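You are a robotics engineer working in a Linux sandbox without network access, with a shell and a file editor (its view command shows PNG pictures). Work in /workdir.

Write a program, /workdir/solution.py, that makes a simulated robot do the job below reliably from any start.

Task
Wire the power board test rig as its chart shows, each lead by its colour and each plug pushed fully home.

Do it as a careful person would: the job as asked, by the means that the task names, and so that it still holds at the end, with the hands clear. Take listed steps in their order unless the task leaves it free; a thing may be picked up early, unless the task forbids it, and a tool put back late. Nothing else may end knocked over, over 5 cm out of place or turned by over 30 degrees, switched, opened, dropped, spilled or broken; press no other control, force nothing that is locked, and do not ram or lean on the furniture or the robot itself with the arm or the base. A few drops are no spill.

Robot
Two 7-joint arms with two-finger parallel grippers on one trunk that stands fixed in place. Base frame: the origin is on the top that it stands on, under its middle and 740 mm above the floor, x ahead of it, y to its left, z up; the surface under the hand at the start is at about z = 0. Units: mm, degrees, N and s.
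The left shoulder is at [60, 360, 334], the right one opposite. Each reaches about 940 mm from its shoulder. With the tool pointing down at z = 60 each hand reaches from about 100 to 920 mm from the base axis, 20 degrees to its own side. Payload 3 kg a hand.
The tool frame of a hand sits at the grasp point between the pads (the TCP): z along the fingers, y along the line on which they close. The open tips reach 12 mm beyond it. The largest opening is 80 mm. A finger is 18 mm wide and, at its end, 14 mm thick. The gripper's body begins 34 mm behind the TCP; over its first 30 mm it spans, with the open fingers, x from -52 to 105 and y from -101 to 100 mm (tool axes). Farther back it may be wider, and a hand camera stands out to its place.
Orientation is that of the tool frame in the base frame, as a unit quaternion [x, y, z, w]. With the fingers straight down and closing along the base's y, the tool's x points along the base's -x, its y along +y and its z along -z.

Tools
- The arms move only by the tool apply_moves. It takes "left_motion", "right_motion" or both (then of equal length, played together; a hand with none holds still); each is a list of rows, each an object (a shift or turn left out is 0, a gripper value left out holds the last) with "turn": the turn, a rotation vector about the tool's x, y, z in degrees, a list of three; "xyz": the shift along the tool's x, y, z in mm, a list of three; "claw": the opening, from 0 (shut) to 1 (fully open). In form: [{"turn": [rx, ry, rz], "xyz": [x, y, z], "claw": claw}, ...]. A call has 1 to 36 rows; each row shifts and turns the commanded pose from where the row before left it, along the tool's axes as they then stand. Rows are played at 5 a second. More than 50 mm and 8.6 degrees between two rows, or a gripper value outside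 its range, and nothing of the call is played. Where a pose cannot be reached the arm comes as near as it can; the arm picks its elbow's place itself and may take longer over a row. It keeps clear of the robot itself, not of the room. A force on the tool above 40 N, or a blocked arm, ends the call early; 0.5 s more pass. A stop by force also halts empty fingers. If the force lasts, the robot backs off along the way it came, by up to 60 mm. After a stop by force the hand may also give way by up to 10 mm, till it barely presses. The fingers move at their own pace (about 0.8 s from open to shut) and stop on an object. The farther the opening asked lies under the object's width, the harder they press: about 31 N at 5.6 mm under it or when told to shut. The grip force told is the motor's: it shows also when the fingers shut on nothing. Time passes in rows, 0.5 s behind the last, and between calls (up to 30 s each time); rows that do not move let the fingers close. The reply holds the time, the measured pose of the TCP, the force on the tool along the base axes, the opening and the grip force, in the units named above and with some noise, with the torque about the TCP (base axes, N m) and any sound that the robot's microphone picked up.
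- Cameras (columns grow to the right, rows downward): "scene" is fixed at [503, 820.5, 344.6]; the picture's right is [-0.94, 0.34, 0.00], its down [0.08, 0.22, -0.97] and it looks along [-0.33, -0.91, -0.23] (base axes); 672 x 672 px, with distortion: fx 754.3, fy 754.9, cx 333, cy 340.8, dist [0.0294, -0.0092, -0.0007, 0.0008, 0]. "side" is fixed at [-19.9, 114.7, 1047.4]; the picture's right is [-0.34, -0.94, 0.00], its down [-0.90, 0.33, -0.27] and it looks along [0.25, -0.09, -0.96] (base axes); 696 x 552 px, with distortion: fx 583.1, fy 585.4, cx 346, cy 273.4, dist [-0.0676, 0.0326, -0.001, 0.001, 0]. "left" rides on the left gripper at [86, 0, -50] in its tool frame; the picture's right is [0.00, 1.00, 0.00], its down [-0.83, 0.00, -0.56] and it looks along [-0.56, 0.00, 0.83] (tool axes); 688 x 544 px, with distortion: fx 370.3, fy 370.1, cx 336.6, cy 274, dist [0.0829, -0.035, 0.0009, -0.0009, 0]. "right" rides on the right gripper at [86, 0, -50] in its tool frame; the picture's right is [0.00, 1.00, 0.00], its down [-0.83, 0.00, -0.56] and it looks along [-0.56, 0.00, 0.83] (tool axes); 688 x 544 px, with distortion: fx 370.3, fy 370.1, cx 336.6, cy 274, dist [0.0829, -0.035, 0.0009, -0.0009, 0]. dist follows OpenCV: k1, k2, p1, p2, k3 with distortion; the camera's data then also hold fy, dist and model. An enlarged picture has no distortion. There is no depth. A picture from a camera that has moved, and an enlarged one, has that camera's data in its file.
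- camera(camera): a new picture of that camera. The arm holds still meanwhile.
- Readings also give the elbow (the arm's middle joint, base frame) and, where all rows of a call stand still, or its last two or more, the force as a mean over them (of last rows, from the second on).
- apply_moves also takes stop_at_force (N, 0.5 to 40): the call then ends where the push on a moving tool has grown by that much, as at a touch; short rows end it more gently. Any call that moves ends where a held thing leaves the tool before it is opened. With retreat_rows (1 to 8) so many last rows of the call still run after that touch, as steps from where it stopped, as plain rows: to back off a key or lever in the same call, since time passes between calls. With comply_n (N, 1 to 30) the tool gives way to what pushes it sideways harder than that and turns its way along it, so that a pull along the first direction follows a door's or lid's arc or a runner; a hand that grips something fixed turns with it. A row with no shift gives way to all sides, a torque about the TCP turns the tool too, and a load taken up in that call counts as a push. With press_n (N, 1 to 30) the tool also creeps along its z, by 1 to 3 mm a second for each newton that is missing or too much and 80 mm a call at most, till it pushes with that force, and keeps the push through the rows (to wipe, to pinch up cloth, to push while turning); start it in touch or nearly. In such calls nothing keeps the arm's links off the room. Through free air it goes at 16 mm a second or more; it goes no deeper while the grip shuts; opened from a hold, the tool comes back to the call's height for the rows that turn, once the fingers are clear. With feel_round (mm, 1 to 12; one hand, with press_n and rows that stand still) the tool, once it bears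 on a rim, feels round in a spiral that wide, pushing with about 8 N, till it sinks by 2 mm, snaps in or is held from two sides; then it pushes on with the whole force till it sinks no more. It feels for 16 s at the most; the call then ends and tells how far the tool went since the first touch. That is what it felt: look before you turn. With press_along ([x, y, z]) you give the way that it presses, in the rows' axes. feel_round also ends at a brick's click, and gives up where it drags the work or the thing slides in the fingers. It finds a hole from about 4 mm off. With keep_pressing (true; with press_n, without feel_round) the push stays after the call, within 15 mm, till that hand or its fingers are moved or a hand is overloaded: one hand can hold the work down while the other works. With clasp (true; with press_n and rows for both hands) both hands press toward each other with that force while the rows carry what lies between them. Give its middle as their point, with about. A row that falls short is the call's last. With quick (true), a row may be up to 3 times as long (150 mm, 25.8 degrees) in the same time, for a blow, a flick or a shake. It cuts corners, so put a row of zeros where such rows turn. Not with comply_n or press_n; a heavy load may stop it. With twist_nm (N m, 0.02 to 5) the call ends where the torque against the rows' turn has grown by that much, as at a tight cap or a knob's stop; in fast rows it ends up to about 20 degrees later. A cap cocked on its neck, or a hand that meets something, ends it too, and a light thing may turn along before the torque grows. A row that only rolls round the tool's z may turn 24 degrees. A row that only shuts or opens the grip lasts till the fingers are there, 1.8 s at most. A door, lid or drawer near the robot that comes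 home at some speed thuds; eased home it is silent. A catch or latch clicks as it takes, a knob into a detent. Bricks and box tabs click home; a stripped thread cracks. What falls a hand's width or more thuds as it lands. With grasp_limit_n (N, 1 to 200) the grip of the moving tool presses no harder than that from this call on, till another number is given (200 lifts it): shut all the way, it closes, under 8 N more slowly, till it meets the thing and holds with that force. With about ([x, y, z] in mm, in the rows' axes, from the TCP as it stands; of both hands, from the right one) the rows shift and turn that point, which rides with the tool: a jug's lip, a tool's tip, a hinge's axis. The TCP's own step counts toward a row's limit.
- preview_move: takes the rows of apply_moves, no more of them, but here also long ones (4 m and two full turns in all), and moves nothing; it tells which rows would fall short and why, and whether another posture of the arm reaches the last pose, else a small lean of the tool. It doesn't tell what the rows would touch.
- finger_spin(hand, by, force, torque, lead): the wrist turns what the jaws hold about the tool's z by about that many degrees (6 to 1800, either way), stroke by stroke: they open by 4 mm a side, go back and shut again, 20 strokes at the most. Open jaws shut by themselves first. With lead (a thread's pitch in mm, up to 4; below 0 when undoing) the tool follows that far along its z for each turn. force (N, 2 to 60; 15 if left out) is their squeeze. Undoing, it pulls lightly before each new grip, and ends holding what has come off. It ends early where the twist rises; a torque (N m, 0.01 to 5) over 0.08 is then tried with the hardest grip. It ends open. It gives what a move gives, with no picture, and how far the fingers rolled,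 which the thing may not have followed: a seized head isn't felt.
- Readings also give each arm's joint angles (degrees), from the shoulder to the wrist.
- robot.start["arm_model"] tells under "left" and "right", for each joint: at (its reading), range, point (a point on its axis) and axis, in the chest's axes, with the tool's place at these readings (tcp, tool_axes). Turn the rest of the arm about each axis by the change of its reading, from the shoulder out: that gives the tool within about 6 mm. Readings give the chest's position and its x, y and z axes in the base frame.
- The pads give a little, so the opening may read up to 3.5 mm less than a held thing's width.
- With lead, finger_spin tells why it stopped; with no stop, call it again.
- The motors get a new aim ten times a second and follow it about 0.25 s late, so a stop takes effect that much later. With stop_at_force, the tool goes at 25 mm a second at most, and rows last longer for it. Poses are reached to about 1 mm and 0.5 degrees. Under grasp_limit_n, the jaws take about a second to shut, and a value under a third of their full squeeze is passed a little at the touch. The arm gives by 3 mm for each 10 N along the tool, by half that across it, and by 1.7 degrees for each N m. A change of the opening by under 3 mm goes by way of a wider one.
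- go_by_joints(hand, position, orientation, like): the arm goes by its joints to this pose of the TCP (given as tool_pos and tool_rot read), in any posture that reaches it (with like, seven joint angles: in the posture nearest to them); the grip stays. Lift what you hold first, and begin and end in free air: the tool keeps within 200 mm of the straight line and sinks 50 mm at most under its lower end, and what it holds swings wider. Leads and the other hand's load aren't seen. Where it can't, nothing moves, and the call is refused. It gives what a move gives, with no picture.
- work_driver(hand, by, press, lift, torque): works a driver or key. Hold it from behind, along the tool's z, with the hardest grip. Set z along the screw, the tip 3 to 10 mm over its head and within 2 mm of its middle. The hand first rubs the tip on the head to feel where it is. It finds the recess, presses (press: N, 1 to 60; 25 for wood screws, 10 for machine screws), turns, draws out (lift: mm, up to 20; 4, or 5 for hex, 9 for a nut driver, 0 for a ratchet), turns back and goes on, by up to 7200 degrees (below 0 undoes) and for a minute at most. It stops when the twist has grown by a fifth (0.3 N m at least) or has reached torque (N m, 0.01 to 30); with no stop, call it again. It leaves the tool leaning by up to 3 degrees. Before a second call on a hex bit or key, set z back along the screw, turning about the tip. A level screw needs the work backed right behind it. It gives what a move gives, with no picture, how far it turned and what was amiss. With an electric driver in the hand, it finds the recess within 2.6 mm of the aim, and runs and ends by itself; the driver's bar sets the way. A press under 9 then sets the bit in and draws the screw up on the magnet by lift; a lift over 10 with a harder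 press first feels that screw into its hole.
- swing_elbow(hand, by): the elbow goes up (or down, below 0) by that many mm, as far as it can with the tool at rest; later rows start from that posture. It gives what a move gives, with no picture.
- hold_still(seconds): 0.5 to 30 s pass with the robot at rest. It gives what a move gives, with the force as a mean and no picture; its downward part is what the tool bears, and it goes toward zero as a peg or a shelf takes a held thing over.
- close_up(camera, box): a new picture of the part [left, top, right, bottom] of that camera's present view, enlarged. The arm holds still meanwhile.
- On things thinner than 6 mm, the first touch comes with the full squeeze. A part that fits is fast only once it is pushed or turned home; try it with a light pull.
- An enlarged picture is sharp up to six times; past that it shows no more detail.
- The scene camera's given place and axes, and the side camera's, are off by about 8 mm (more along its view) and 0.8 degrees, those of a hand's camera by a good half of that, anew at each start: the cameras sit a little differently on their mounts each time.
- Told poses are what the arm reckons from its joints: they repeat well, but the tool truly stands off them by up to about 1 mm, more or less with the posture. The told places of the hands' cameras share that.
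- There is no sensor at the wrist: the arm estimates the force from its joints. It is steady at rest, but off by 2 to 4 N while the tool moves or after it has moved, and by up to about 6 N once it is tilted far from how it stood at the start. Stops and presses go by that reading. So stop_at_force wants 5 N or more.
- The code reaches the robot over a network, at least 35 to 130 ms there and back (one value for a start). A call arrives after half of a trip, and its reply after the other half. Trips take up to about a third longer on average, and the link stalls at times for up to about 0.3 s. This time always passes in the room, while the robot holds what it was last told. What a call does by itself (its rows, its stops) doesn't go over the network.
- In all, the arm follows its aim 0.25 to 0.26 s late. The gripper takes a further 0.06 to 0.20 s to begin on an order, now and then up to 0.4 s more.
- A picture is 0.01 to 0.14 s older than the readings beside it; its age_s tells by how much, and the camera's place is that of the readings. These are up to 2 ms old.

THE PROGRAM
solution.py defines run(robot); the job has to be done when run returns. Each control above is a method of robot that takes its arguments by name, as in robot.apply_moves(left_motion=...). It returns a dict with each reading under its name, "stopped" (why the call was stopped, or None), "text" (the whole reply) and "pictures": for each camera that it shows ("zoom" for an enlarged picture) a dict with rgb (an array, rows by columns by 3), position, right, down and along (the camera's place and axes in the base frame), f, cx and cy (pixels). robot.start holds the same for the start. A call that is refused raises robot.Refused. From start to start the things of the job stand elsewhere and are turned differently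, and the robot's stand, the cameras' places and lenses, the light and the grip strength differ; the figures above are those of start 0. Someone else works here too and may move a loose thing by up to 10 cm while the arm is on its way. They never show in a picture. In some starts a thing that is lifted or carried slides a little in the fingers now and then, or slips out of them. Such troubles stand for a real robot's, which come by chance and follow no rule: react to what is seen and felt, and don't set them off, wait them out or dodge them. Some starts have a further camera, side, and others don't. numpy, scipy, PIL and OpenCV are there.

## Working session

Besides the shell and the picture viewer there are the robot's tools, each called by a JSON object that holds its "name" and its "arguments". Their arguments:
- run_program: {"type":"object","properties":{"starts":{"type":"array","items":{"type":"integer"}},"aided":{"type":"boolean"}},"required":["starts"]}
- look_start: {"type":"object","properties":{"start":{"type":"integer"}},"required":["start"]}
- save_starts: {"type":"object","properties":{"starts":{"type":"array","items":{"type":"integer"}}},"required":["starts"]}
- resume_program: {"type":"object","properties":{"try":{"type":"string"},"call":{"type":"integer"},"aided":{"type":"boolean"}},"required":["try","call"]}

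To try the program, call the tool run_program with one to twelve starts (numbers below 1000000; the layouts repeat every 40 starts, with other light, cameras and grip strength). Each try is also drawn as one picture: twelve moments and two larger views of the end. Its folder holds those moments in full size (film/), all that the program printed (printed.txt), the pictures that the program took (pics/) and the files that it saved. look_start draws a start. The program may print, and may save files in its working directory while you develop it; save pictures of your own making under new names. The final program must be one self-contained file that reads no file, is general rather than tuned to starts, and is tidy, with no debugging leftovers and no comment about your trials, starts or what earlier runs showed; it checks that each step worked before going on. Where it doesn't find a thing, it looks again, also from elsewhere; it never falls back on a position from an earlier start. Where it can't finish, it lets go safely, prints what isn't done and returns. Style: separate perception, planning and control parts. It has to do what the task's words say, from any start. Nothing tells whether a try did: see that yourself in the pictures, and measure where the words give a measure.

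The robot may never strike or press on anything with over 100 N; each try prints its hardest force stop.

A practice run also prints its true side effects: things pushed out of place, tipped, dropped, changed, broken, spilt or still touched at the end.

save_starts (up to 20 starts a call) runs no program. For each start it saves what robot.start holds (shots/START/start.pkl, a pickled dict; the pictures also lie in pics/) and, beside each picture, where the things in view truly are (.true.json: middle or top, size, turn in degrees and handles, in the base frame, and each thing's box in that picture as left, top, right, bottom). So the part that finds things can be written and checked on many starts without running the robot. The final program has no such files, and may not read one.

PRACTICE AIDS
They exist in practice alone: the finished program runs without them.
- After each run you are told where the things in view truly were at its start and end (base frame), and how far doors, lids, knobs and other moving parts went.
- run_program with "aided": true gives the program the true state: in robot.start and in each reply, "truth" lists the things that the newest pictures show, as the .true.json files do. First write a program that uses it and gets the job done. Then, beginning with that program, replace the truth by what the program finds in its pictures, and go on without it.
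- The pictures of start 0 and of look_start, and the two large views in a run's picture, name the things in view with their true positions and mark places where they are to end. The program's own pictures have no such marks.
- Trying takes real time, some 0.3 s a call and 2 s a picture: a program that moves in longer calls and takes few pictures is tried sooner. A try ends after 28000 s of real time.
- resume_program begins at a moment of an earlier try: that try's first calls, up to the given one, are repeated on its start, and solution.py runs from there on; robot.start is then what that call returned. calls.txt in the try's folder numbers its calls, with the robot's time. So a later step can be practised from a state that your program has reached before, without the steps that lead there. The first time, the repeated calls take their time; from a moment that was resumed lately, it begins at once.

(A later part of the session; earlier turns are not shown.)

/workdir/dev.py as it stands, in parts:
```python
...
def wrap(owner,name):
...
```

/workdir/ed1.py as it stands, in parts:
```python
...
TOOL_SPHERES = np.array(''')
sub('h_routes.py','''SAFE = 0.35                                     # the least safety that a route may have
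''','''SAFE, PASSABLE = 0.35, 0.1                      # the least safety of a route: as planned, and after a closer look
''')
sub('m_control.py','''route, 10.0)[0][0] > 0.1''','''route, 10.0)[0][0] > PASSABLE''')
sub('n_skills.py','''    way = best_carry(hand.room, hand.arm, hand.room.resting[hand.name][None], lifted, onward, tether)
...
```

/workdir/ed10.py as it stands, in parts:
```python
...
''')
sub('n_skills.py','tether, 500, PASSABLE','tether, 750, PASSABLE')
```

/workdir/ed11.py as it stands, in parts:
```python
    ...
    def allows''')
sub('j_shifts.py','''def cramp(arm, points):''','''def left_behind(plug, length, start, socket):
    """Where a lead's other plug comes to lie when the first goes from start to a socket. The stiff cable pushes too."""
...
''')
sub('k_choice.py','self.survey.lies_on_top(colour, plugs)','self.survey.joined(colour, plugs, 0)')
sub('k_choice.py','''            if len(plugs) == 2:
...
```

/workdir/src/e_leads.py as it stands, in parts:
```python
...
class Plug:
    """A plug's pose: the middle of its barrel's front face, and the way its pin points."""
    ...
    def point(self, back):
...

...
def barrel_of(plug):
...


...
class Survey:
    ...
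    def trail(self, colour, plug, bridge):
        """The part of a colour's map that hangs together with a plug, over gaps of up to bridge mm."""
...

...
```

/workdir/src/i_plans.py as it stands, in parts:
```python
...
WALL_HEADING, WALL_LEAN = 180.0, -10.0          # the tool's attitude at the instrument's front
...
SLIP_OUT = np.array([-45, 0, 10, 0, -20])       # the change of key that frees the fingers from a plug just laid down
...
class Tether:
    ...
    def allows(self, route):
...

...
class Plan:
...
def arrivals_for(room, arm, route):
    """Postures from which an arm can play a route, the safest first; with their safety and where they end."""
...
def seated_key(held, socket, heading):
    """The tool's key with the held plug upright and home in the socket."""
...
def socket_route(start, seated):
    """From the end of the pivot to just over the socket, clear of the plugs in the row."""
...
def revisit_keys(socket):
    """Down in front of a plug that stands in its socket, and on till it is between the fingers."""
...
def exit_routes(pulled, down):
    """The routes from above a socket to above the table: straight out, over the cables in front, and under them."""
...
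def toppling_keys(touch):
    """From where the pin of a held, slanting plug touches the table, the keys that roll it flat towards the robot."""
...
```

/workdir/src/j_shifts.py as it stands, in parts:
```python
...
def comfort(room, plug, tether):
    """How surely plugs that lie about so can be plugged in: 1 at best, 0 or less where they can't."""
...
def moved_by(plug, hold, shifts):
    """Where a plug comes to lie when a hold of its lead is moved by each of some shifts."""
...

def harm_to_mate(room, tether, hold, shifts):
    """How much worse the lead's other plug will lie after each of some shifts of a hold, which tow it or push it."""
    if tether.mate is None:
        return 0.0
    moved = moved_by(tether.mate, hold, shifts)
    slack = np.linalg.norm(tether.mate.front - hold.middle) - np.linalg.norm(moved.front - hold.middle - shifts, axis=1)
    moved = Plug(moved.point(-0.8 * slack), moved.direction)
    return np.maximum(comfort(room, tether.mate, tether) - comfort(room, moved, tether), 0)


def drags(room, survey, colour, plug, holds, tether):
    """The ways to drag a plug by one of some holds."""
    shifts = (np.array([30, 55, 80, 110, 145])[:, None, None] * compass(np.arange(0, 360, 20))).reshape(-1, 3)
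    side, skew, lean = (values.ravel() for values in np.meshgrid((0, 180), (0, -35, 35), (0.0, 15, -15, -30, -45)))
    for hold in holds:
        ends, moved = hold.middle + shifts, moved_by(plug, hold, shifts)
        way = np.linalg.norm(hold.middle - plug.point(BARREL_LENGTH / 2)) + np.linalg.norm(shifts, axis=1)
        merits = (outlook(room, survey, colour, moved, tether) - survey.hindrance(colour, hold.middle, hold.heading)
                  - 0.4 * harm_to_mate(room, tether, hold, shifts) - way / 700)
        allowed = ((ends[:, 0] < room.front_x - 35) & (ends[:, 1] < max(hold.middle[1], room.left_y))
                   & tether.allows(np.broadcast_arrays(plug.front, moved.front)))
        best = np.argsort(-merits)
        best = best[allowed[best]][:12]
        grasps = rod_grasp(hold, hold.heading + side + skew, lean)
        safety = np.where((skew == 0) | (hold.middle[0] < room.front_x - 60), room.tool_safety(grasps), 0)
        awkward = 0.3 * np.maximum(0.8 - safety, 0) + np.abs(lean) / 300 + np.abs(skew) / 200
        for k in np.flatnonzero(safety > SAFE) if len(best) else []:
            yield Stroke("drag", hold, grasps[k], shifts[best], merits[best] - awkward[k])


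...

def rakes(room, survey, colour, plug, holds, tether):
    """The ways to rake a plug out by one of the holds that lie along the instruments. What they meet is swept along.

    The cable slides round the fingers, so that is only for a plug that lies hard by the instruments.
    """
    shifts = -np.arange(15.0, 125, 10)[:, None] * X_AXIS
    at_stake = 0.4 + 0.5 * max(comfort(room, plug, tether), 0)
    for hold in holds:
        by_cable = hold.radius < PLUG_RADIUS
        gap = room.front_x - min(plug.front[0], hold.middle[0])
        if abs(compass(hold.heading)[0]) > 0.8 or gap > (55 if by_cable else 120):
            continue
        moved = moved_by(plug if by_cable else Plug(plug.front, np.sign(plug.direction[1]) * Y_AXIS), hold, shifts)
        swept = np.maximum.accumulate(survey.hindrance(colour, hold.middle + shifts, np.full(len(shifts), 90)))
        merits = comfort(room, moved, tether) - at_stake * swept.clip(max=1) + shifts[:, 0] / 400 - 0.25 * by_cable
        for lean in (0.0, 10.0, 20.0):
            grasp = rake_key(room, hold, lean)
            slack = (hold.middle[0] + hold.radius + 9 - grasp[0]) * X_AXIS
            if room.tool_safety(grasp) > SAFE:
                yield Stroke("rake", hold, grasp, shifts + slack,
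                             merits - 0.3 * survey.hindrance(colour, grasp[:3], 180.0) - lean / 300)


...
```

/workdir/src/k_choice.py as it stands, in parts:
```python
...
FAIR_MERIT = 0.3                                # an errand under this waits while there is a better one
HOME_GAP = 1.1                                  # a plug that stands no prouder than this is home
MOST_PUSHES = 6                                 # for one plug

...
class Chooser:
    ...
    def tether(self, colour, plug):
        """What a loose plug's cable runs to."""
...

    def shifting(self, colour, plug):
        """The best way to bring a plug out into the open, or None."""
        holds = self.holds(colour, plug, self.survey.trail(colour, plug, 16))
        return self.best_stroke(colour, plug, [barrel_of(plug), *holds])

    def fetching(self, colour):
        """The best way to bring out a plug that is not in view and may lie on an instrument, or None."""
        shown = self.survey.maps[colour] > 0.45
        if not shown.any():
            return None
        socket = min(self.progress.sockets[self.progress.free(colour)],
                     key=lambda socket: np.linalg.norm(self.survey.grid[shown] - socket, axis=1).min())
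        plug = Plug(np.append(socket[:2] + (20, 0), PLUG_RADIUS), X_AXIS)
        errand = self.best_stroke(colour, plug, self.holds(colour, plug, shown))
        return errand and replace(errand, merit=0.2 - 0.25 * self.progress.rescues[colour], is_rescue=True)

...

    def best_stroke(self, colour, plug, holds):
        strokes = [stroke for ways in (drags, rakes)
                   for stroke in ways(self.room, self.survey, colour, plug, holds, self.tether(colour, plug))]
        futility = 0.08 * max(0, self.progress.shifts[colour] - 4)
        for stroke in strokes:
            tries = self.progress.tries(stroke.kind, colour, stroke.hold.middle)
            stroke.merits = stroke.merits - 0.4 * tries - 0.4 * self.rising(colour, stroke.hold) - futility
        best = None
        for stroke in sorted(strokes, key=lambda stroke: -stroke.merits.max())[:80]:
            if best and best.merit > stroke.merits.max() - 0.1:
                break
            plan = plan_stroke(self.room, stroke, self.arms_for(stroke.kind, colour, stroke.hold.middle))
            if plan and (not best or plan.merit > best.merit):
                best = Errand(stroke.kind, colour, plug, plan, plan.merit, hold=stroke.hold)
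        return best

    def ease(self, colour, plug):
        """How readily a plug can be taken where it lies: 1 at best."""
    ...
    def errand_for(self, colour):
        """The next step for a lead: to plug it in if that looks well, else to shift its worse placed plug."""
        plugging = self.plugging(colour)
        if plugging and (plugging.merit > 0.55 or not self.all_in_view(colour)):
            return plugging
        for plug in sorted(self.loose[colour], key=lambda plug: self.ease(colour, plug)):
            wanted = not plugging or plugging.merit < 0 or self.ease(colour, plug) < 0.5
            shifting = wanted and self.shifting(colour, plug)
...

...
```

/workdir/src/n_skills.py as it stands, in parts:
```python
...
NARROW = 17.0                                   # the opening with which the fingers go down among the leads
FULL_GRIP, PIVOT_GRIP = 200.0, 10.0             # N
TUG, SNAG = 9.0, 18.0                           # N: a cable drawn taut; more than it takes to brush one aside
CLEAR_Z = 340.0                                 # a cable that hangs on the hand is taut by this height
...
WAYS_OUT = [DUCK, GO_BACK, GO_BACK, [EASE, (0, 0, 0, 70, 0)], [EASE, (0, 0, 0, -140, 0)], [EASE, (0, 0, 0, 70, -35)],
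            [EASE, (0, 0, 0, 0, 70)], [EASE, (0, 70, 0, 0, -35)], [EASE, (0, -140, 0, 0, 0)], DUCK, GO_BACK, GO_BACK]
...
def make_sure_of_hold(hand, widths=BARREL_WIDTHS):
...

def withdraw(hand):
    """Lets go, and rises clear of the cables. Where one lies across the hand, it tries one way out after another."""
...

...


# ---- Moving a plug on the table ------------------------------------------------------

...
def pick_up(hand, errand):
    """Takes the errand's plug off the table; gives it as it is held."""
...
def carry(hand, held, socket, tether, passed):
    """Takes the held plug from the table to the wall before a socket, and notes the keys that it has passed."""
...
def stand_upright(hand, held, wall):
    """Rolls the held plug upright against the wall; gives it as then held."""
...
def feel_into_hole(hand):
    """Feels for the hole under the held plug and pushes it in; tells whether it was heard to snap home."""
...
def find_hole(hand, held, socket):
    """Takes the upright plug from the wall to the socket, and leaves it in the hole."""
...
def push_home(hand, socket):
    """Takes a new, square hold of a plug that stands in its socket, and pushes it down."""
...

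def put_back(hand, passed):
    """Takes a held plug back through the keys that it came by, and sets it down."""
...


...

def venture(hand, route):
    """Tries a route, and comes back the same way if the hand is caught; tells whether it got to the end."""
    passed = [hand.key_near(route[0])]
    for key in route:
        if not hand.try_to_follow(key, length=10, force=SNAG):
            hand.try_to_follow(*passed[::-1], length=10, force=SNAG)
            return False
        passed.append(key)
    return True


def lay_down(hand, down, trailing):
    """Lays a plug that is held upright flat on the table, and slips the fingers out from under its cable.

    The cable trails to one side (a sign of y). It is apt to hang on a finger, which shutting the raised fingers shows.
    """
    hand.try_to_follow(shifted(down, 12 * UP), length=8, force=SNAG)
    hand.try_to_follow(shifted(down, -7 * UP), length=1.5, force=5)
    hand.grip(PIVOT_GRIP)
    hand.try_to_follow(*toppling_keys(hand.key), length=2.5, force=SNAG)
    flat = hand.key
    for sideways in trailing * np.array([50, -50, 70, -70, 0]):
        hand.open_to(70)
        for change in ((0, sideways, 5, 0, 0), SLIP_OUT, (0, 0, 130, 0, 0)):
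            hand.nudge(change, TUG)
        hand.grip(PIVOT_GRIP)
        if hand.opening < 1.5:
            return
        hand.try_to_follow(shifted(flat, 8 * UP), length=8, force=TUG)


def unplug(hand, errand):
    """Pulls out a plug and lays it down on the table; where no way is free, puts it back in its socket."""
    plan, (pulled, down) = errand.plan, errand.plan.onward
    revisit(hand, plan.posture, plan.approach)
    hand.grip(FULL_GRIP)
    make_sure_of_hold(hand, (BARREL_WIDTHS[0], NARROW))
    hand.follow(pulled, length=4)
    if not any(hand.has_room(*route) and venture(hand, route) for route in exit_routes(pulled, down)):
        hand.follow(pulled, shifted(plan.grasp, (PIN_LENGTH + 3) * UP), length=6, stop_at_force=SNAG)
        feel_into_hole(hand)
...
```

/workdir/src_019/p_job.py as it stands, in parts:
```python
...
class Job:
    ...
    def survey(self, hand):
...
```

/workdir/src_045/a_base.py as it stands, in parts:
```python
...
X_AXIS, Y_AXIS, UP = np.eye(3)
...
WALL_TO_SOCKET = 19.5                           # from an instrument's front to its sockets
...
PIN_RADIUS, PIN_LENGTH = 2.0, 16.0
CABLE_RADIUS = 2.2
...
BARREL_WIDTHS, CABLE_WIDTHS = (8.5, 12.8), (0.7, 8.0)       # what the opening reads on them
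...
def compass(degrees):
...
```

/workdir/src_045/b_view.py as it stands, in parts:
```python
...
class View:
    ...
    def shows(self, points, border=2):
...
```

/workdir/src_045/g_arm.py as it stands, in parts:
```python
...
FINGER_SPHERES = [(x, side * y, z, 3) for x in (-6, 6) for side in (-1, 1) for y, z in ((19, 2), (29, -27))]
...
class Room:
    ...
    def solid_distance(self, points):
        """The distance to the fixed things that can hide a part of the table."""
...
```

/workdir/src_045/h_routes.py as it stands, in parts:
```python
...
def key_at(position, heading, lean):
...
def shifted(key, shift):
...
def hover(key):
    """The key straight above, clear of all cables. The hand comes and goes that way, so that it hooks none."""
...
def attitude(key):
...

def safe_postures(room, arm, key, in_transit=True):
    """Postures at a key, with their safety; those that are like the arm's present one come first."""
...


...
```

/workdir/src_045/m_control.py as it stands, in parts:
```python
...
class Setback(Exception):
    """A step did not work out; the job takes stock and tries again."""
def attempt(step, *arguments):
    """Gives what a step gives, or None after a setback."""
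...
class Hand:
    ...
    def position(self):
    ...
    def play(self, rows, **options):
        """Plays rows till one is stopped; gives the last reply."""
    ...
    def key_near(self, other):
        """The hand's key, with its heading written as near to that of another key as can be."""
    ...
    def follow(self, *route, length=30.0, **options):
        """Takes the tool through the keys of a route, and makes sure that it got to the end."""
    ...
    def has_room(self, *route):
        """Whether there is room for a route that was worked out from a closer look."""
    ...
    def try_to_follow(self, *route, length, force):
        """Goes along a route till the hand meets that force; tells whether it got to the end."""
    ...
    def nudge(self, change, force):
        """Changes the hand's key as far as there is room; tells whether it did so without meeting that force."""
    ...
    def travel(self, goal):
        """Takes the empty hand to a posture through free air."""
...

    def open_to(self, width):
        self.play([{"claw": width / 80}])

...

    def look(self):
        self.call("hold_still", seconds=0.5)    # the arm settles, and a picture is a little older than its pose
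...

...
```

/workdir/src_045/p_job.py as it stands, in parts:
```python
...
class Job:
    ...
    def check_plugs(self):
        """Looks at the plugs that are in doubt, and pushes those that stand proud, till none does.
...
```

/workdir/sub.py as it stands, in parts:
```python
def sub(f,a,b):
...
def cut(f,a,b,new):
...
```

```bash
cd /workdir && cat src/i_plans.py src/d_things.py; cat dev.py mk.sh e2.py t28.py sub.py
```

```text
# ---- Plugging in ---------------------------------------------------------------------
# The hand takes a lying plug from above, with its camera over the cable. It sets the pin against the
# front of an instrument and rolls the plug upright between the loosened pads; then it pushes it home.

GRASP_BACK = 22.5                               # from the barrel's front to the middle of the pads
WALL_HEADING, WALL_LEAN = 180.0, -10.0          # the tool's attitude at the instrument's front
LAST_SLANT = 2.0                                # how far from upright the front can bring a plug
LIFT = 50.0 * UP
SLIP_OUT = np.array([-45, 0, 10, 0, -20])       # the change of key that frees the fingers from a plug just laid down
GRASP_LEANS = (0, 10, -10)
HANGING = 140.0                                 # a cable hangs free from a plug held this high over its other end
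GOOD_PLAN = 0.45                                # the merit of a plan that wants for nothing


@dataclass
class Tether:
    """Where a plug's cable runs to, how far from there the hand may take the plug, and how the cable curls."""
    anchor: np.ndarray
    reach: float = np.inf
    curl: float = 0.0
    goal: np.ndarray = None                     # the plug's own socket, once the anchor is the lead's other one
    mate: Plug = None                           # the lead's other plug, as long as that is loose

    def allows(self, route):
        distances = np.linalg.norm(np.array(route)[..., :3] - self.anchor, axis=-1)
        return distances.max(0) <= np.maximum(self.reach, distances[0] + 5)

    def ceiling(self, places):
        """How high the hand may lift the plug over some places, at most well over where its cable hangs free."""
        level = np.sum((places - self.anchor)[..., :2] ** 2, -1)
        return self.anchor[2] + np.sqrt(np.clip((self.reach - 3) ** 2 - level, 0, (HANGING + 45) ** 2))

    def winding(self, route):
        """How far the cable, which leaves on the camera's side, is wound round the fingers at each step.

        Where it hangs free it passes under them.
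        """
        steps = np.array([route[0], *trace(route)])
        turns = wrapped(np.diff(bearing(self.anchor - steps[..., :3]) - steps[..., 3], axis=0))
        hanging = steps[1:, ..., 2] > self.anchor[2] + HANGING
        windings = [self.curl]
        for turn, free in zip(turns, hanging):
            windings.append(np.where(free, wrapped(windings[-1] + turn), windings[-1] + turn))
        return np.abs(windings[1:]) * ~hanging


@dataclass
class Plan:
    hand: str
    posture: np.ndarray                         # at the first key of the approach
    approach: list
    onward: list                                # the keys that follow the grasp
    merit: float

    @property
    def grasp(self):
        return self.approach[-1]


def grasp_key(point, heading, lean, depth):
    """The key at which the ends of the pads lie round a point and reach by depth under it."""
    slope = np.radians(lean)
    back = (12 * np.cos(slope) + 9 * np.abs(np.sin(slope)) - depth) / np.cos(slope)
    return key_at(point + (back * np.sin(slope))[..., None] * compass(heading)
                  + (back * np.cos(slope))[..., None] * UP, heading, lean)


def plug_grasp(plug, lean):
    point = plug.point(GRASP_BACK)
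    return grasp_key(point, bearing(-plug.direction), lean, np.minimum(point[..., 2] - 1.2, 9.0))


def approach_keys(room, grasp):
    """A lookout on the roomier side, the key above the grasp, a lookout on the way down, and the grasp."""
    sides = shifted(hover(grasp), 80 * compass(grasp[3] + np.array([90, -90])))
    roomier = np.argmax(room.tool_safety(sides).clip(max=2) - np.linalg.norm(sides[:, :2] - (300, 0), axis=1) / 1000)
    return [sides[roomier], hover(grasp), shifted(grasp, 85 * UP), grasp]


def arrivals_for(room, arm, route):
    """Postures from which an arm can play a route, the safest first; with their safety and where they end."""
    arrivals, _ = safe_postures(room, arm, route[0])
    safety, ends = rehearse(room, arm, arrivals, route)
    order = np.argsort(-np.minimum(safety, 0.8), kind="stable")[:np.sum(safety > SAFE)]
    return arrivals[order], np.minimum(safety[order], 0.8), ends[order]


def hinge_of(held):
    """The point that a held plug (given in the tool frame) turns about, and its pin's reach from there.

    It is the hindmost point of the barrel that the pads touch.
    """
    back = min(BARREL_LENGTH - 3, (held.front[0] - 9) / held.direction[0])
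    return held.point(back), back + PIN_LENGTH


def pivot_keys(held, wall, heading, count):
    """Keys that bring a held plug upright with its pin on a wall (a point of it), and the plug as then held.

    The pin has to meet the wall pointing a little downward.
    """
    hinge, reach = hinge_of(held)
    dip = np.degrees(np.arcsin(held.direction[2]))
    leans = np.linspace(WALL_LEAN + min(dip, 0), WALL_LEAN, count)
    slants = np.radians(np.linspace(90 + leans[0] - dip, LAST_SLANT, count))
    keys = []
    for lean, slant, height in zip(leans, slants, np.linspace(22, 33, count)):
        axes = attitude(key_at(wall, heading, lean))
        direction = np.array([np.sin(slant), 0, -np.cos(slant)])
        tip = np.array([wall[0] - PIN_RADIUS, wall[1], height])
        keys.append(key_at(tip - (reach - PIN_RADIUS) * direction - axes @ hinge, heading, lean))
    return keys, Plug(hinge + (reach - PIN_LENGTH) * direction @ axes, direction @ axes)


def seated_key(held, socket, heading):
    """The tool's key with the held plug upright and home in the socket."""
    key = key_at(socket, heading, np.degrees(np.arctan2(held.direction[0], held.direction[2])))
    return shifted(key, -attitude(key) @ held.front)


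def socket_route(start, seated):
    """From the end of the pivot to just over the socket, clear of the plugs in the row."""
    over = shifted(seated, (PIN_LENGTH + 8) * UP)
    raised = np.array([start[0] - 6, start[1], over[2], *start[3:]])
    if abs(over[1] - start[1]) < 15:
        return [raised, over]
    return [shifted(raised, -35 * X_AXIS), shifted(over, -60 * X_AXIS), over]


def detour_route(start, seated):
    """The same when a cable lies across the hand's back: out from under it, and down to the socket from above."""
    raised, high = socket_route(start, seated)[0], shifted(seated, 60 * UP)
    ducked = shifted(start, -50 * X_AXIS)
    return [raised, shifted(start, -6 * X_AXIS), ducked, shifted(ducked, (high[2] - ducked[2]) * UP), high]


def standing_grasp(socket, heading):
    return key_at(socket + 28 * UP, heading, -6)


def revisit_keys(socket):
    """Down in front of a plug that stands in its socket, and on till it is between the fingers."""
    grasp = standing_grasp(socket, WALL_HEADING)
    before = shifted(grasp, -30 * X_AXIS)
    return [hover(before), before, grasp]


def carry_routes(start, end, tether, count):
    """Routes from start to end: straight ones, then random ones that swing wide and turn either way, then high ones."""
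    random = np.random.default_rng(1)
    wide, high = (np.arange(count) >= count // 9)[:, None], np.arange(count) >= count * 2 // 3
    turn_by = wrapped(end[3] - start[3])
    ends = np.tile(end, (count, 1))
    ends[:, 3] = start[3] + turn_by - 360 * np.sign(turn_by) * (np.arange(count) % 2)
    route = [np.tile(start, (count, 1))]
    for share in (0.3, 0.7):
        shares = share + wide * random.uniform(-0.6, 0.6, (count, 5)) + 0.4 * (share > 0.5) * high[:, None]
        key = start + (ends - start) * shares.clip(0, 1)
        key[:, :3] += wide * random.uniform((-40, -30, 0), (70, 30, 50), (count, 3))
        key[:, 0] = np.minimum(key[:, 0], end[0] - 25)
        key[high, 2] = tether.ceiling(key[high, :3])
        route.append(key)
    return [*route, ends]


def brushing(room, route):
    """How far the hand sweeps along the row of sockets where cables stand up from it; they would catch it."""
    steps = np.array([route[0], *trace(route)])
    axes = attitude(steps.reshape(-1, 5)).reshape(*steps.shape[:-1], 3, 3)
    x, y, z = np.moveaxis(steps[..., :3, None] + axes @ HAND_CORNERS.T, -2, 0)
    among = (x > room.row_x - 25) & (z < ARCH_TOP) & np.any([np.abs(y - socket[1]) < 40 for socket in room.plugged], 0)
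    return (np.abs(np.diff(y, axis=0)) * among[1:]).sum(0).max(-1)


def best_carry(room, arm, postures, start, onward, tether, count=226, least=SAFE):
    """The best route from start to the first of the onward keys, from which the rest of them can be played too.

    Gives the index of the posture that it begins with, the route and its merit; or None.
    """
    route = carry_routes(start, onward[0], tether, count)
    length = np.linalg.norm(np.diff(np.array(route)[..., :3], axis=0), axis=-1).sum(0)
    winding = tether.winding(route)
    merit = (-length / 2000 - np.maximum(winding.max(0) - 140, 0) / 200 - brushing(room, route) / 250
             - 0.1 * (winding == 0).any(0))
    chosen = np.flatnonzero(tether.allows(route) & (winding[-1] < 190))
    if not len(chosen):
        return None
    index = np.arange(len(chosen)) % len(postures)
    route = [key[chosen] for key in route]
    safety, _ = rehearse(room, arm, postures[index], route + [route[-1] + key - onward[0] for key in onward[1:]])
    merit = np.where(safety > least, np.minimum(safety, 0.8) + merit[chosen] - (safety < SAFE), -np.inf)
    best = np.argmax(merit)
    return (index[best], [key[best] for key in route], merit[best]) if safety[best] > least else None


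def plugging_keys(held, socket):
    """The keys from above the wall to the socket and out again, in outline."""
    pivot, upright = pivot_keys(held, socket - WALL_TO_SOCKET * X_AXIS, WALL_HEADING, 3)
    seated = seated_key(upright, socket, WALL_HEADING)
    before = shifted(pivot[0], -14 * X_AXIS)
    return [shifted(before, 35 * UP), before, *pivot, *socket_route(pivot[-1], seated), seated, hover(seated)]


def plan_plugging(room, plug, socket, tether, arms):
    """The best plan to take a lying plug to a socket by way of the wall, or None."""
    plans = []
    for lean in GRASP_LEANS:
        grasp = plug_grasp(plug, lean)
        if room.tool_safety(grasp) < SAFE:
            continue
        approach, lifted = approach_keys(room, grasp), shifted(grasp, LIFT)
        onward = plugging_keys(plug.in_frame(grasp[:3], attitude(grasp)), socket)
        for arm in arms:
            arrivals, safety, ends = arrivals_for(room, arm, [*approach, lifted])
            carry = len(ends) and best_carry(room, arm, ends[safety > safety[0] - 0.2][:7], lifted, onward, tether)
            if carry:
                index, route, merit = carry
                plans.append(Plan(arm.name, arrivals[index], approach, route, merit + safety[index] - 0.8))
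        if any(plan.merit > GOOD_PLAN for plan in plans):
            break
    return max(plans, key=lambda plan: plan.merit, default=None)


def exit_routes(pulled, down):
    """The routes from above a socket to above the table: straight out, over the cables in front, and under them."""
    before, out = shifted(pulled, -35 * X_AXIS), shifted(pulled, -80 * X_AXIS)
    above = key_at(down[:3] + (-25, 0, 45), *pulled[3:])
    ducked = [shifted(key, (55 - key[2]) * UP) for key in (before, out, above)]
    return [[out, above], [before, hover(before), hover(above), above], [before, *ducked]]


def toppling_keys(touch):
    """From where the pin of a held, slanting plug touches the table, the keys that roll it flat towards the robot."""
    slants = np.radians(np.linspace(12, 68, 5))
    arc = touch[2] / np.cos(slants[0]) * np.column_stack([-np.sin(slants), 0 * slants, np.cos(slants)])
    return shifted(touch, arc - arc[0])


def plan_unplugging(room, socket, other_socket, arms):
    """A plan to pull out a plug and lay it down far from its lead's other socket, which stretches the lead; or None."""
    approach = revisit_keys(socket)
    pulled = shifted(approach[-1], 40 * UP)
    places = sorted(np.linspace(-270, 270, 13), key=lambda y: -abs(y - other_socket[1]))
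    for slip, y, arm in product((SLIP_OUT, 0.3 * SLIP_OUT), places, arms):
        down = key_at([room.front_x - 80, y, 43], WALL_HEADING, 6)
        flat = toppling_keys(down)[-1]
        route = [*approach, pulled, *exit_routes(pulled, down)[0], down, flat, flat + slip, hover(flat + slip)]
        arrivals = arrivals_for(room, arm, route)[0]
        if len(arrivals):
            return Plan(arm.name, arrivals[0], approach, [pulled, down], 0.0)
    return None


# ---- Colours and the chart -----------------------------------------------------------

# The leads' colours, as multiples of a neutral grey in the same light.
TINTS = {"red": (1.12, 0.34, 0.31), "yellow": (1.33, 1.10, 0.28), "green": (0.39, 0.74, 0.43),
         "blue": (0.34, 0.53, 1.00)}
COLOURS = [*TINTS, "black"]


def chroma(tint):
    level = np.mean(tint, -1, keepdims=True)
    return (tint - level) / (level + 0.1)


def colour_shares(image, neutral, width):
    """How far each pixel has each of COLOURS, from 0 to 1. Black is what is dark and under width pixels wide."""
    tint = cv2.GaussianBlur(image, (0, 0), 0.7) / np.asarray(neutral, np.float32)
    typical = chroma(np.array(list(TINTS.values()), np.float32))
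    along = chroma(tint) @ unit(typical).T.astype(np.float32)
    shares = np.clip(along / np.linalg.norm(typical, axis=1) * 1.4 - 0.2, 0, 1) * (along == along.max(-1, keepdims=True))
    level = tint.mean(-1)
    size = 2 * int(width / 2) + 1
    ground = cv2.blur(cv2.morphologyEx(level, cv2.MORPH_CLOSE, np.ones((size, size), np.uint8)), (size, size))
    black = np.clip((0.65 - level / ground) / 0.22, 0, 1) * np.clip(1 - 2 * shares.max(-1), 0, 1)
    return np.dstack([shares, black]).astype(np.float32)


def read_chart(view, sockets):
    """For each colour, the two sockets that the chart joins with it; None if the chart can't be read.

    The chart draws the sockets in the rig's own order, and a line drops from each of them.
    """
    across, height = np.meshgrid(np.arange(380.0, -380.0, -1) + sockets[:, 1].mean(), np.arange(20.0, 220.0))
    sheet = view.sample(np.stack([sockets[:, 0].mean() + 140 + 0.31 * height, across, height], -1))
    paper = np.percentile(sheet[:80, 280:-280].reshape(-1, 3), 70, axis=0)
    shares = colour_shares(sheet, 0.8 * paper, 16)
    votes = Counter()
    for row in np.where(shares.max(-1) > 0.4, shares.argmax(-1), -1):
        runs = [(colour, len(list(run))) for colour, run in groupby(row) if colour >= 0]
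        lines = tuple(colour for colour, width in runs if 3 <= width <= 10)
        if sorted(lines) == sorted(2 * list(range(len(COLOURS)))):
            votes[lines] += 1
    if not votes or max(votes.values()) < 5:
        return None
    lines = np.array(max(votes, key=votes.get))
    return {colour: np.flatnonzero(lines == k).tolist() for k, colour in enumerate(COLOURS)}

# ---- development only
import builtins, pickle, time as _time, os, traceback
np.set_printoptions(precision=1, suppress=True, linewidth=200)
_log=open('log.txt','a')
def print(*a): _log.write(' '.join(str(v) for v in a)+'\n'); _log.flush()
_G=globals(); _J=[]
def wrap(owner,name):
    def deco(f):
        old=getattr(owner,name) if owner else _G[name]
        new=lambda *a,**k: f(old,*a,**k)
        if owner: setattr(owner,name,new)
        else: _G[name]=new
    return deco
@wrap(Arm,'__init__')
def _(old,self,name,st):
    old(self,name,st if 'arm_model' in st else pickle.load(open('/workdir/shots/0/start.pkl','rb')))
@wrap(Link,'call')
def _(old,self,control,**k):
    self.n=getattr(self,'n',0)+1
    o=old(self,control,**k)
    h=k.get('hand') or k.get('camera') or ('left' if 'left_motion' in k else 'right')
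    if control in('camera','close_up'):
        pickle.dump({a:b for a,b in o.items() if a in('pictures','truth')},open('p%d.pkl'%self.n,'wb'))
        print('  #%d'%self.n,control,h); return o
    ex={a:b for a,b in k.items() if a in('stop_at_force','press_n','feel_round','grasp_limit_n')}
    print('  #%d'%self.n,control[:5],h[0],len(k.get(h+'_motion',[])),ex or '',o[h+'_tool_pos'],'q',np.round(o[h+'_joint angles']).astype(int),'F',o[h+'_ft_force'],'w',o[h+'_opening'],o.get('heard',''),(o['stopped'] or '')[:90],'t',o['clock'])
    if o.get('heard') and 'snap' not in str(o['heard']): print('HEARD',self.n,o['heard'])
    if o['stopped'] and 'stop_at_force' not in k and 'press_n' not in k: print('STOP',self.n,o['stopped'][:100])
    return o
@wrap(None,'attempt')
def _(old,step,*a):
    try: return step(*a)
    except Setback as e:
        tb=[f.name for f in traceback.extract_tb(e.__traceback__) if f.name not in('_','<lambda>','next_round','carry_out','follow')]
        print('SETBACK',_J[0].link.n,'>'.join(tb),e)
def true_plugs(o,c):
    T=o.get('truth',[]); T=T if isinstance(T,list) else T['things']
    return [t for t in T if t['name']==c+' banana plug']
@wrap(None,'fit_plug')
def _(old,sights,colour,guess):
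    plug,q=old(sights,colour,guess); T=true_plugs(_J[0].link.readings,colour); e=''
    if T:
        t=min(T,key=lambda t:np.linalg.norm(t['centre']-plug.point(7))); e=plug.point(7)-t['centre'],round(float((bearing(plug.direction)-t['yaw'])%180-90),1),t['tilt']
    print('fit',plug.front,plug.direction*100,'%.2f'%q,e); return plug,q
@wrap(None,'fit_rod')
def _(old,sights,colour,guess):
    r,q=old(sights,colour,guess); print('rod',r.middle,int(r.heading),r.middle-guess.middle,'%.2f'%q); return r,q
@wrap(None,'touch_wall')
def _(old,hand,held,wall):
    h=old(hand,held,wall); print('slid %.1f'%((h.front-held.front)@held.direction)); return h
@wrap(None,'find_hole')
def _(old,hand,held,socket):
    seated=seated_key(held,socket,hand.key[3]); r='fail'
    try: old(hand,held,socket); r='ok'
    finally: print('insert',hand.position-seated[:3],r)
@wrap(None,'push_home')
def _(old,hand,socket):
    old(hand,socket); print('push',hand.position-socket-28*UP)
@wrap(None,'plug_gap')
def _(old,view,socket):
    r=old(view,socket); pickle.dump((vars(view),socket),open('c%d.pkl'%_J[0].link.n,'wb')); print('gap',_J[0].link.n,socket[1].round(),r[0] if r[0] is None else '%.1f'%r[0],'%.2f'%r[1],[t['centre'][2] for t in _J[0].link.readings.get('truth',[]) if 'banana' in t['name'] and np.linalg.norm(t['centre'][:2]-socket[:2])<7]); return r
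@wrap(Hand,'has_room')
def _(old,self,*route):
    r=old(self,*route)
    if not r: print('noroom',route[1].round(),self.room.resting[self.name].round())
    return r
def dev_errand(e):
    return e and f"{e.kind} {e.plan.hand} m {e.merit:.2f}/{e.plan.merit:.2f} plug {e.plug.front[:2].round()} s {e.socket} at {e.plan.approach[-1].round()} to {e.plan.onward[-1].round()}"
@wrap(Chooser,'errand_for')
def _(old,self,colour):
    e=old(self,colour); print(colour,'urg %.2f'%self.urgency(colour),[(p.front[:2].round().tolist(),int(bearing(p.direction))) for p in self.loose[colour]],dev_errand(e)); return e
@wrap(Job,'carry_out')
def _(old,self,errand):
    print('DO',self.link.n,errand.colour,dev_errand(errand)); return old(self,errand)
@wrap(Job,'next_round')
def _(old,job):
    st={k:v for k,v in vars(job).items() if k not in('link','room','hands')}
    st['_hands']={h:{k:v for k,v in vars(hand).items() if k not in('link','room','arm')} for h,hand in job.hands.items()}
    st['_room']={k:v for k,v in vars(job.room).items() if k not in('arms',)}
    st['progress']=vars(job.progress)
    pickle.dump(st,open('state%d.pkl'%job.link.n,'wb')); print('CHECKPOINT',job.link.n,sorted(job.progress.seated),'t',job.link.readings['clock'],'cpu %.0f'%_time.process_time())
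    return old(job)
@wrap(Job,'get_ready')
def _(old,job):
    _J.append(job)
    if not RESUME: return old(job)
    run,n=RESUME
    st=pickle.load(open(f'/workdir/runs/{run}/state{n}.pkl','rb')); job.link.n=n
    for h,v in st.pop('_hands').items(): vars(job.hands[h]).update(v)
    vars(job.room).update({k:v for k,v in st.pop('_room').items() if k!='resting'}); job.progress=Progress(None,None); vars(job.progress).update(st.pop('progress')); vars(job).update(st)
    for h in job.hands.values():
        if h.position[2]<235: withdraw(h)
@wrap(None,'run')
def _(old,robot):
    try: old(robot)
    except Exception: print(traceback.format_exc()); builtins.print('EXC',traceback.format_exc().splitlines()[-1])
#!/bin/bash
# mk.sh experiment.py [run call]
cd /workdir; cat src/[a-z]_*.py dev.py > solution.py
if [ -n "$2" ]; then echo "RESUME=('$2',$3)" >> solution.py; else echo "RESUME=None" >> solution.py; fi
cat $1 >> solution.py; python3 -c "import ast;ast.parse(open('solution.py').read())"; python3 -m pyflakes solution.py 2>/dev/null | head
MOST_ROUNDS=40
"redo all choices of some runs; show those that differ"
from sv import *
import time
np.set_printoptions(precision=0,suppress=True,linewidth=200)
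for d in sys.argv[1:]:
    L=open(f'runs/{d}/log.txt').read().split('\n'); cp=None; same=0
    for l in L:
        if l.startswith('CHECKPOINT'): cp=int(l.split()[1])
        if l.startswith('DO'):
            ch,s=chooser(d,cp); t=time.time(); e=ch.next_errand()
            new=re.sub(r' +',' ',f'{e.colour} {dev_errand(e)}' if e else 'None'); old=re.sub(r' +',' ',l.split(' ',2)[2])
            sig=lambda s:re.sub(r' m [-0-9./]+','',s).split(' at ')[0]
            if sig(new)!=sig(old):
                c=lambda s:s.replace('. ',' ').replace('.]',']').replace('[ ','[').replace(' s None','')[:(60 if ' plug ' in s[:14] else 105)]
                print(d,cp,'\n   old',c(old),'\n   new',c(new),flush=True)
            else: same+=1
    print(d,'same',same,flush=True)
def sub(f,a,b):
    s=open('/workdir/src/'+f).read(); assert s.count(a)==1,(f,s.count(a),a); open('/workdir/src/'+f,'w').write(s.replace(a,b))
def cut(f,a,b,new):
    "replace from a up to (not including) b; b None = to the end"
    s=open('/workdir/src/'+f).read(); i=s.index(a); j=len(s) if b is None else s.index(b,i+1); open('/workdir/src/'+f,'w').write(s[:i]+new+s[j:])
```

```bash
cd /workdir && cat > ed12.py <<'EOF'
from sub import *
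# strokes for plugs that already lie well
cut('j_shifts.py','def harm_to_mate','def drags','''def gain_for_mate(room, tether, hold, shifts):
    """How much better the lead's other plug will lie after each of some shifts of a hold, which tow it or push it."""
    if tether.mate is None:
        return 0.0
    moved = moved_by(tether.mate, hold, shifts)
    slack = np.linalg.norm(tether.mate.front - hold.middle) - np.linalg.norm(moved.front - hold.middle - shifts, axis=1)
    return comfort(room, Plug(moved.point(-0.8 * slack), moved.direction), tether) - comfort(room, tether.mate, tether)


''')
sub('j_shifts.py','''def drags(room, survey, colour, plug, holds, tether):
    """The ways to drag a plug by one of some holds."""
    shifts = (np.array([30, 55, 80, 110, 145])[:, None, None] * compass(np.arange(0, 360, 20))).reshape(-1, 3)
''','''def drags(room, survey, colour, plug, holds, tether, shortest):
    """The ways to drag a plug by one of some holds."""
    shifts = np.concatenate([length * compass(np.arange(0, 360, 20))
                             for length in (30, 55, 80, 110, 145) if length >= shortest])
''')
sub('j_shifts.py','- 0.4 * harm_to_mate(room','+ 0.4 * gain_for_mate(room')
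sub('j_shifts.py','def rakes(room, survey, colour, plug, holds, tether):','def rakes(room, survey, colour, plug, holds, tether, shortest):')
sub('j_shifts.py','-np.arange(15.0, 125, 10)','-np.arange(shortest, 125, 10)')
cut('k_choice.py','    def shifting','    def fetching','''    def shifting(self, colour, plug):
        """The best way to bring a plug out into the open, or None. One that seems to lie well is moved far, if at all."""
        holds = [barrel_of(plug), *self.holds(colour, plug, self.survey.trail(colour, plug, 16))]
        if self.ease(colour, plug) < FAIR_EASE:
            return self.best_stroke(colour, plug, holds)
        errand = self.best_stroke(colour, plug, holds, shortest=80.0)
        return errand and replace(errand, merit=errand.merit - 0.6)

''')
sub('k_choice.py','def best_stroke(self, colour, plug, holds):','def best_stroke(self, colour, plug, holds, shortest=15.0):')
sub('k_choice.py','holds, self.tether(colour, plug))]','holds, self.tether(colour, plug), shortest)]')
sub('k_choice.py','self.ease(colour, plug) < 0.5','self.ease(colour, plug) < FAIR_EASE')
sub('k_choice.py','HOME_GAP = 1.1 ','FAIR_EASE = 0.5                                 # a plug that is less readily taken than this is worth shifting\nHOME_GAP = 1.1 ')
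sub('k_choice.py','MOST_PUSHES = 6 ','MOST_PUSHES = 9 ')

# fingers: go on after a stop by force
cut('m_control.py','    def open_to','    def look(self)','''    def work_fingers(self, rows, **options):
        """A jolt on the hand halts its fingers, so they are then told again."""
        for _ in range(3):
            if not self.play(rows, **options)["stopped"]:
                return

    def open_to(self, width):
        self.work_fingers([{"claw": width / 80}])

    def grip(self, force):
        self.work_fingers([{"claw": 0.0}, {}], grasp_limit_n=force)

''')

# laying down
cut('i_plans.py','def plan_unplugging',None,'''def laying_key(room, y):
    return key_at([room.front_x - 80, y, 43], WALL_HEADING, 6)


def laying_route(down, slip):
    flat = toppling_keys(down)[-1]
    return [down, flat, flat + slip, hover(flat + slip)]


def plan_unplugging(room, socket, other_socket, arms):
    """A plan to pull out a plug and lay it down far from its lead's other socket, which stretches the lead; or None."""
    approach = revisit_keys(socket)
    pulled = shifted(approach[-1], 40 * UP)
    places = sorted(np.linspace(-270, 270, 13), key=lambda y: -abs(y - other_socket[1]))
    for slip, y, arm in product((SLIP_OUT, 0.3 * SLIP_OUT), places, arms):
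        down = laying_key(room, y)
        arrivals = arrivals_for(room, arm, [*approach, pulled, *exit_routes(pulled, down)[0], *laying_route(down, slip)])[0]
        if len(arrivals):
            return Plan(arm.name, arrivals[0], approach, [pulled, down], 0.0)
    return None
''')
sub('h_routes.py','def safe_postures','''def widest_opening(room, key):
    """How wide the fingers can open at a key, clear of the fixed things and of what lies beside the rig."""
    fingers = np.array(FINGER_SPHERES, float)[:, :3]
    for width in (70, 55, 40):
        points = key[:3] + (fingers + np.sign(fingers) * (0, width / 2 - 10, 0)) @ attitude(key).T
        if room.solid_distance(points).min() > 8 and points[:, 1].max() < room.left_y + 20:
            return width
    return 20


def safe_postures''')
cut('n_skills.py','def withdraw','# ---- Moving a plug on the table','''def let_go(hand):
    """Opens the fingers; down on the table, as wide as can be, since a cable is apt to hang on one of them."""
    hand.open_to(NARROW + 3)
    if hand.position[2] < 60 and hand.position[0] < hand.room.front_x - 25:
        hand.nudge((0, 0, 8, 0, 0), TUG)
        hand.open_to(widest_opening(hand.room, hand.key))


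def withdraw(hand):
    """Lets go, and rises clear of the cables. Where one lies across the hand, it tries one way out after another."""
    def rise(force):
        return hand.nudge((0, 0, max(0.0, CLEAR_Z - hand.position[2]), 0, 0), force)

    let_go(hand)
    for way_out in WAYS_OUT:
        clear = rise(TUG)
        hand.open_to(NARROW + 3)
        if clear:
            return
        for change in way_out:
            hand.nudge(change, TUG)
    if not rise(TUG) and not rise(35):
        raise Setback(f"the {hand.name} hand is caught")


''')
s=open('src/n_skills.py').read()
i=s.index('def put_back'); 
s=s[:i]+'''def venture(hand, route):
    """Tries a route, and comes back the same way if the hand is caught; tells whether it got to the end."""
    passed = [hand.key_near(route[0])]
    for key in route:
        if not hand.try_to_follow(key, length=10, force=SNAG):
            hand.try_to_follow(*passed[::-1], length=10, force=SNAG)
            return False
        passed.append(key)
    return True


def bring_out(hand, down):
    """Takes a held plug from over the sockets to over a place on the table; tells whether it found a free way."""
    routes = exit_routes(hand.key_near(down), down)
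    return any(hand.has_room(*route) and venture(hand, route) for route in routes)


def lay_down(hand, down, anchor):
    """Lays a plug that is held upright flat on the table, and slips the fingers out from under its cable.

    The cable trails towards an anchor. It is apt to hang on a finger, which shutting the raised fingers shows.
    """
    hand.try_to_follow(shifted(down, 12 * UP), length=8, force=SNAG)
    hand.try_to_follow(shifted(down, -7 * UP), length=1.5, force=5)
    hand.grip(PIVOT_GRIP)
    hand.try_to_follow(*toppling_keys(hand.key), length=2.5, force=SNAG)
    flat = hand.key
    for sideways in np.copysign(1, anchor[1] - down[1]) * np.array([50, -50, 70, -70, 0]):
        hand.open_to(70)
        for change in ((0, sideways, 5, 0, 0), SLIP_OUT, (0, 0, 130, 0, 0)):
            hand.nudge(change, TUG)
        hand.grip(PIVOT_GRIP)
        if hand.opening < 1.5:
            return
        hand.try_to_follow(shifted(flat, 8 * UP), length=8, force=TUG)


def put_back(hand, passed, tether, upright):
    """Sets a held plug down again: an upright one before the rig if there is room, else back the way it came."""
    if hand.position[0] > hand.room.front_x - 45:
        raised = shifted(hand.key, max(0.0, 105 - hand.position[2]) * UP - 4 * X_AXIS)
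        hand.try_to_follow(raised, length=10, force=SNAG)
    if upright:
        away = np.copysign(60, hand.position[1] - tether.anchor[1])
        downs = [laying_key(hand.room, hand.position[1] + steps * away) for steps in (1, 0, -1, 2, -2, -3)]
        down = next((down for down in downs
                     if tether.allows([hand.key, down]) and hand.has_room(*laying_route(down, 0.3 * SLIP_OUT))), None)
        if down is not None and bring_out(hand, down):
            lay_down(hand, down, tether.anchor)
            return
    for key in passed[:0:-1]:
        if not hand.try_to_follow(key, length=15, force=SNAG):
            break
    hand.try_to_follow(shifted(hand.key, (passed[0][2] + 4 - hand.position[2]) * UP), length=4, force=6)


def plug_in(hand, errand):
    """Leaves the errand's plug standing in its socket, and tells so."""
    socket = hand.sockets[errand.socket]
    held = pick_up(hand, errand)
    passed, upright = [hand.key], None
    try:
        carry(hand, held, socket, errand.tether, passed)
        upright = stand_upright(hand, held, socket - WALL_TO_SOCKET * X_AXIS)
        find_hole(hand, upright, socket)
    except Setback:
        if holds(hand, (CABLE_WIDTHS[0], NARROW)):
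            put_back(hand, passed, errand.tether, upright)
        raise
    attempt(push_home, hand, socket)
    return True


# ---- Work on a plug that stands in its socket ----------------------------------------

# Strokes of the finger tips over the panel, from and to places (x, y) by a plug. One draws out a cable from under it.
WIPES = [((-18, 0), (-18, 35)), ((-18, 0), (-18, -35)), ((18, 0), (-24, 0)), ((-18, 0), (20, 0))]


def revisit(hand, posture, approach):
    """Brings the open fingers round a plug that stands in a socket, from the front."""
    hand.open_to(NARROW + 3)
    hand.travel(posture)
    hand.follow(*approach[1:], length=8, stop_at_force=SNAG)


def wipe_panel(hand, socket, wipe):
    start, end = (key_at(socket + (*place, 13), WALL_HEADING, 0) for place in wipe)
    hand.open_to(NARROW - 2)
    hand.try_to_follow(shifted(start, 15 * UP), length=4, force=SNAG)
    hand.try_to_follow(start, length=3, force=SNAG)
    hand.try_to_follow(end, length=3, force=SNAG)
    hand.try_to_follow(shifted(hand.key, 15 * UP), shifted(start, 15 * UP), length=4, force=SNAG)


def sweep_socket(hand, gap, way):
    """Draws out a plug that stands proud by gap, sweeps one way with its pin what lay under it, and puts it back."""
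    hand.grip(FULL_GRIP)
    make_sure_of_hold(hand)
    drawn = shifted(hand.key, (PIN_LENGTH - gap + 1.5) * UP)
    hand.follow(drawn, length=4)
    for shifts in ([25 * UP, 25 * UP - 15 * way, -15 * way], [15 * way], [0 * way]):
        hand.try_to_follow(*shifted(drawn, np.array(shifts)), length=4, force=TUG)
    feel_into_hole(hand)


def push_again(hand, socket, gap, pushes):
    """Pushes home a plug that stands proud by gap. Where earlier pushes have not helped, a cable must lie under it."""
    approach = revisit_keys(socket)
    arrivals = arrivals_for(hand.room, hand.arm, approach)[0]
    if not len(arrivals):
        raise Setback(f"the {hand.name} hand cannot get at that socket")
    revisit(hand, arrivals[0], approach)
    if pushes > len(WIPES) and gap > CABLE_RADIUS - 0.5:
        sweep_socket(hand, gap, compass(90.0 * (pushes - len(WIPES) + 1)))
    elif pushes:
        wipe_panel(hand, socket, WIPES[(pushes - 1) % len(WIPES)])
    push_home(hand, socket)


def unplug(hand, errand):
    """Pulls out a plug and lays it down on the table; where no way is free, puts it back in its socket."""
    plan, (pulled, down) = errand.plan, errand.plan.onward
    revisit(hand, plan.posture, plan.approach)
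    hand.grip(FULL_GRIP)
    make_sure_of_hold(hand, (BARREL_WIDTHS[0], NARROW))
    hand.follow(pulled, length=4)
    if not bring_out(hand, down):
        hand.follow(pulled, shifted(plan.grasp, (PIN_LENGTH + 3) * UP), length=6, stop_at_force=SNAG)
        feel_into_hole(hand)
        raise Setback("the plug cannot be brought out from among the cables")
    lay_down(hand, down, pulled)
'''
open('src/n_skills.py','w').write(s)
EOF
cp -r src src_pre12 && python3 ed12.py && ./mk.sh e2.py && grep -n "CHECKPOINT\|gap \|SETBACK\|DO " runs/045_start43/log.txt | sed -n 20,60p | cut -c1-150; cat ov.sh lx.sh
```

```text
287:DO 245 green drag left m 0.39/0.39 plug [257. -30.] s None at [262. -43.  12. 290.   0.] to [220. -78.  18. 290.   0.]
305:CHECKPOINT 261 [1, 5, 9] t 521.8 cpu 26
318:DO 272 green plug right m 0.78/0.75 plug [215. -68.] s 7 at [222. -88.  15. -70. -10.] to [ 290. -119.   72. -180.  -20.]
359:gap 308 -120.0 0.0 1.00 []
360:CHECKPOINT 308 [1, 5, 7, 9] t 618.3 cpu 30
370:DO 316 blue plug left m 0.93/0.74 plug [ 198. -168.] s 8 at [ 198. -145.   13.   90.    0.] to [ 288. -190.   71.  180.  -10.]
410:gap 351 -190.0 -0.2 0.91 []
411:CHECKPOINT 351 [1, 5, 7, 8, 9] t 706.6 cpu 34
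420:DO 358 blue plug right m 0.93/0.68 plug [230.   8.] s 6 at [241. -11.  13. -60.   0.] to [ 288.  -81.   71. -180.  -10.]
461:gap 394 -82.0 -0.4 0.98 []
462:CHECKPOINT 394 [1, 5, 6, 7, 8, 9] t 797.1 cpu 38
471:DO 401 yellow plug right m 0.72/0.27 plug [225. 256.] s 3 at [225. 232.  15. -90.  10.] to [ 290.   66.   79. -180.  -10.]
510:gap 435 67.0 -0.2 0.96 []
511:CHECKPOINT 435 [1, 3, 5, 6, 7, 8, 9] t 888.2 cpu 42
520:DO 442 yellow plug left m 0.74/0.72 plug [232. -92.] s 4 at [232. -70.  13.  90.   0.] to [288.  -5.  71. 180. -10.]
559:gap 476 -6.0 2.4 0.91 []
576:gap 491 -6.0 3.0 0.90 []
602:gap 514 189.0 0.0 0.97 []
607:gap 518 67.0 0.2 0.86 []
613:gap 523 -6.0 2.6 0.87 []
618:gap 527 -44.0 -0.6 1.00 []
623:gap 531 -82.0 -0.4 0.98 []
628:gap 535 -120.0 -0.2 1.00 []
633:gap 539 -190.0 0.0 0.91 []
638:gap 543 -234.0 -0.2 0.97 []
655:gap 558 -6.0 3.2 0.91 []
678:gap 579 -6.0 2.4 0.90 []
695:gap 594 -6.0 2.8 0.91 []
718:gap 615 -6.0 3.0 0.89 []
719:CHECKPOINT 615 [1, 3, 4, 5, 6, 7, 8, 9] t 1268.2 cpu 49
728:DO 622 red plug right m 0.85/0.71 plug [119. 149.] s 0 at [130. 130.  13. -60.   0.] to [ 288.  232.   71. -180.  -10.]
767:gap 656 233.0 -0.4 0.96 []
768:CHECKPOINT 656 [0, 1, 3, 4, 5, 6, 7, 8, 9] t 1361.0 cpu 52
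777:DO 663 red plug left m 0.76/0.65 plug [219.  43.] s 2 at [230.  63.  13.  60.   0.] to [288. 110.  71. 180. -10.]
820:gap 701 233.0 -0.4 0.95 []
825:gap 705 189.0 0.4 0.95 []
830:gap 709 111.0 -0.6 0.95 []
835:gap 713 67.0 0.2 0.89 []
842:gap 719 -6.0 3.0 0.74 []
847:gap 723 -6.0 2.6 0.90 []
852:gap 727 -44.0 -0.2 1.00 []
#!/bin/bash
# ov.sh RUN: errands and setbacks, compactly
grep '^DO\|^SETBACK\|^HEARD\|^STOP\|^gap\|^Not\|^The rig' /workdir/runs/$1/log.txt | grep -v '^gap [0-9]* [-0-9.]* \(-0\|0\)\.[0-9] ' | sed 's/  */ /g; s/\.\([] ,]\)/\1/g; s/\[ /[/g; s/stopped in row.*//; s/stopped (.*//; s/ s None//; s/SETBACK/  !/; s/^DO //; s/ m \([-0-9.]*\)\/[-0-9.]*/ \1/; s/ plug \[/ [/' | cut -c1-${2:-120}
#!/bin/bash
# lx.sh RUN from to
awk -v a=$2 -v b=$3 '/^  #/{n=substr($1,2)+0} n>=a&&n<=b' /workdir/runs/$1/log.txt | grep -v '^[a-z]* urg' | sed "s/q \[[^]]*\]//; s/  */ /g; s/'stop_at_force': /sf/; s/stopped in row/STOP/; s/(\(left\|right\) hand).*//; s/ t [0-9.]*$//; s/ apply//" | cut -c1-150
```

```bash
cd /workdir && cat > e6.py <<'EOF'
MOST_ROUNDS=6
@wrap(Job,'work')
def _(old,job):
    job.progress.pushes[4]=1; job.check_plugs(); old(job)
_fails=[1,0,1]
@wrap(None,'find_hole')
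def _(old,hand,held,socket):
    if _fails and _fails.pop(0):
        start=hand.key; seated=seated_key(held,socket,start[3]); hand.try_to_follow(*socket_route(start, seated), shifted(seated, (PIN_LENGTH + 3) * UP), length=6, force=13)
        raise Setback('forced miss')
    old(hand,held,socket)
EOF
./mk.sh e6.py 045_start43 615; grep -c . runs/045_start43/calls.txt; sed -n 613,617p runs/045_start43/calls.txt | cut -c1-150
```

```text
744
613 1268.2 s camera
614 1268.3 s close_up
615 1270.8 s go_by_joints
616 1271.8 s hold_still
617 1271.9 s camera
```

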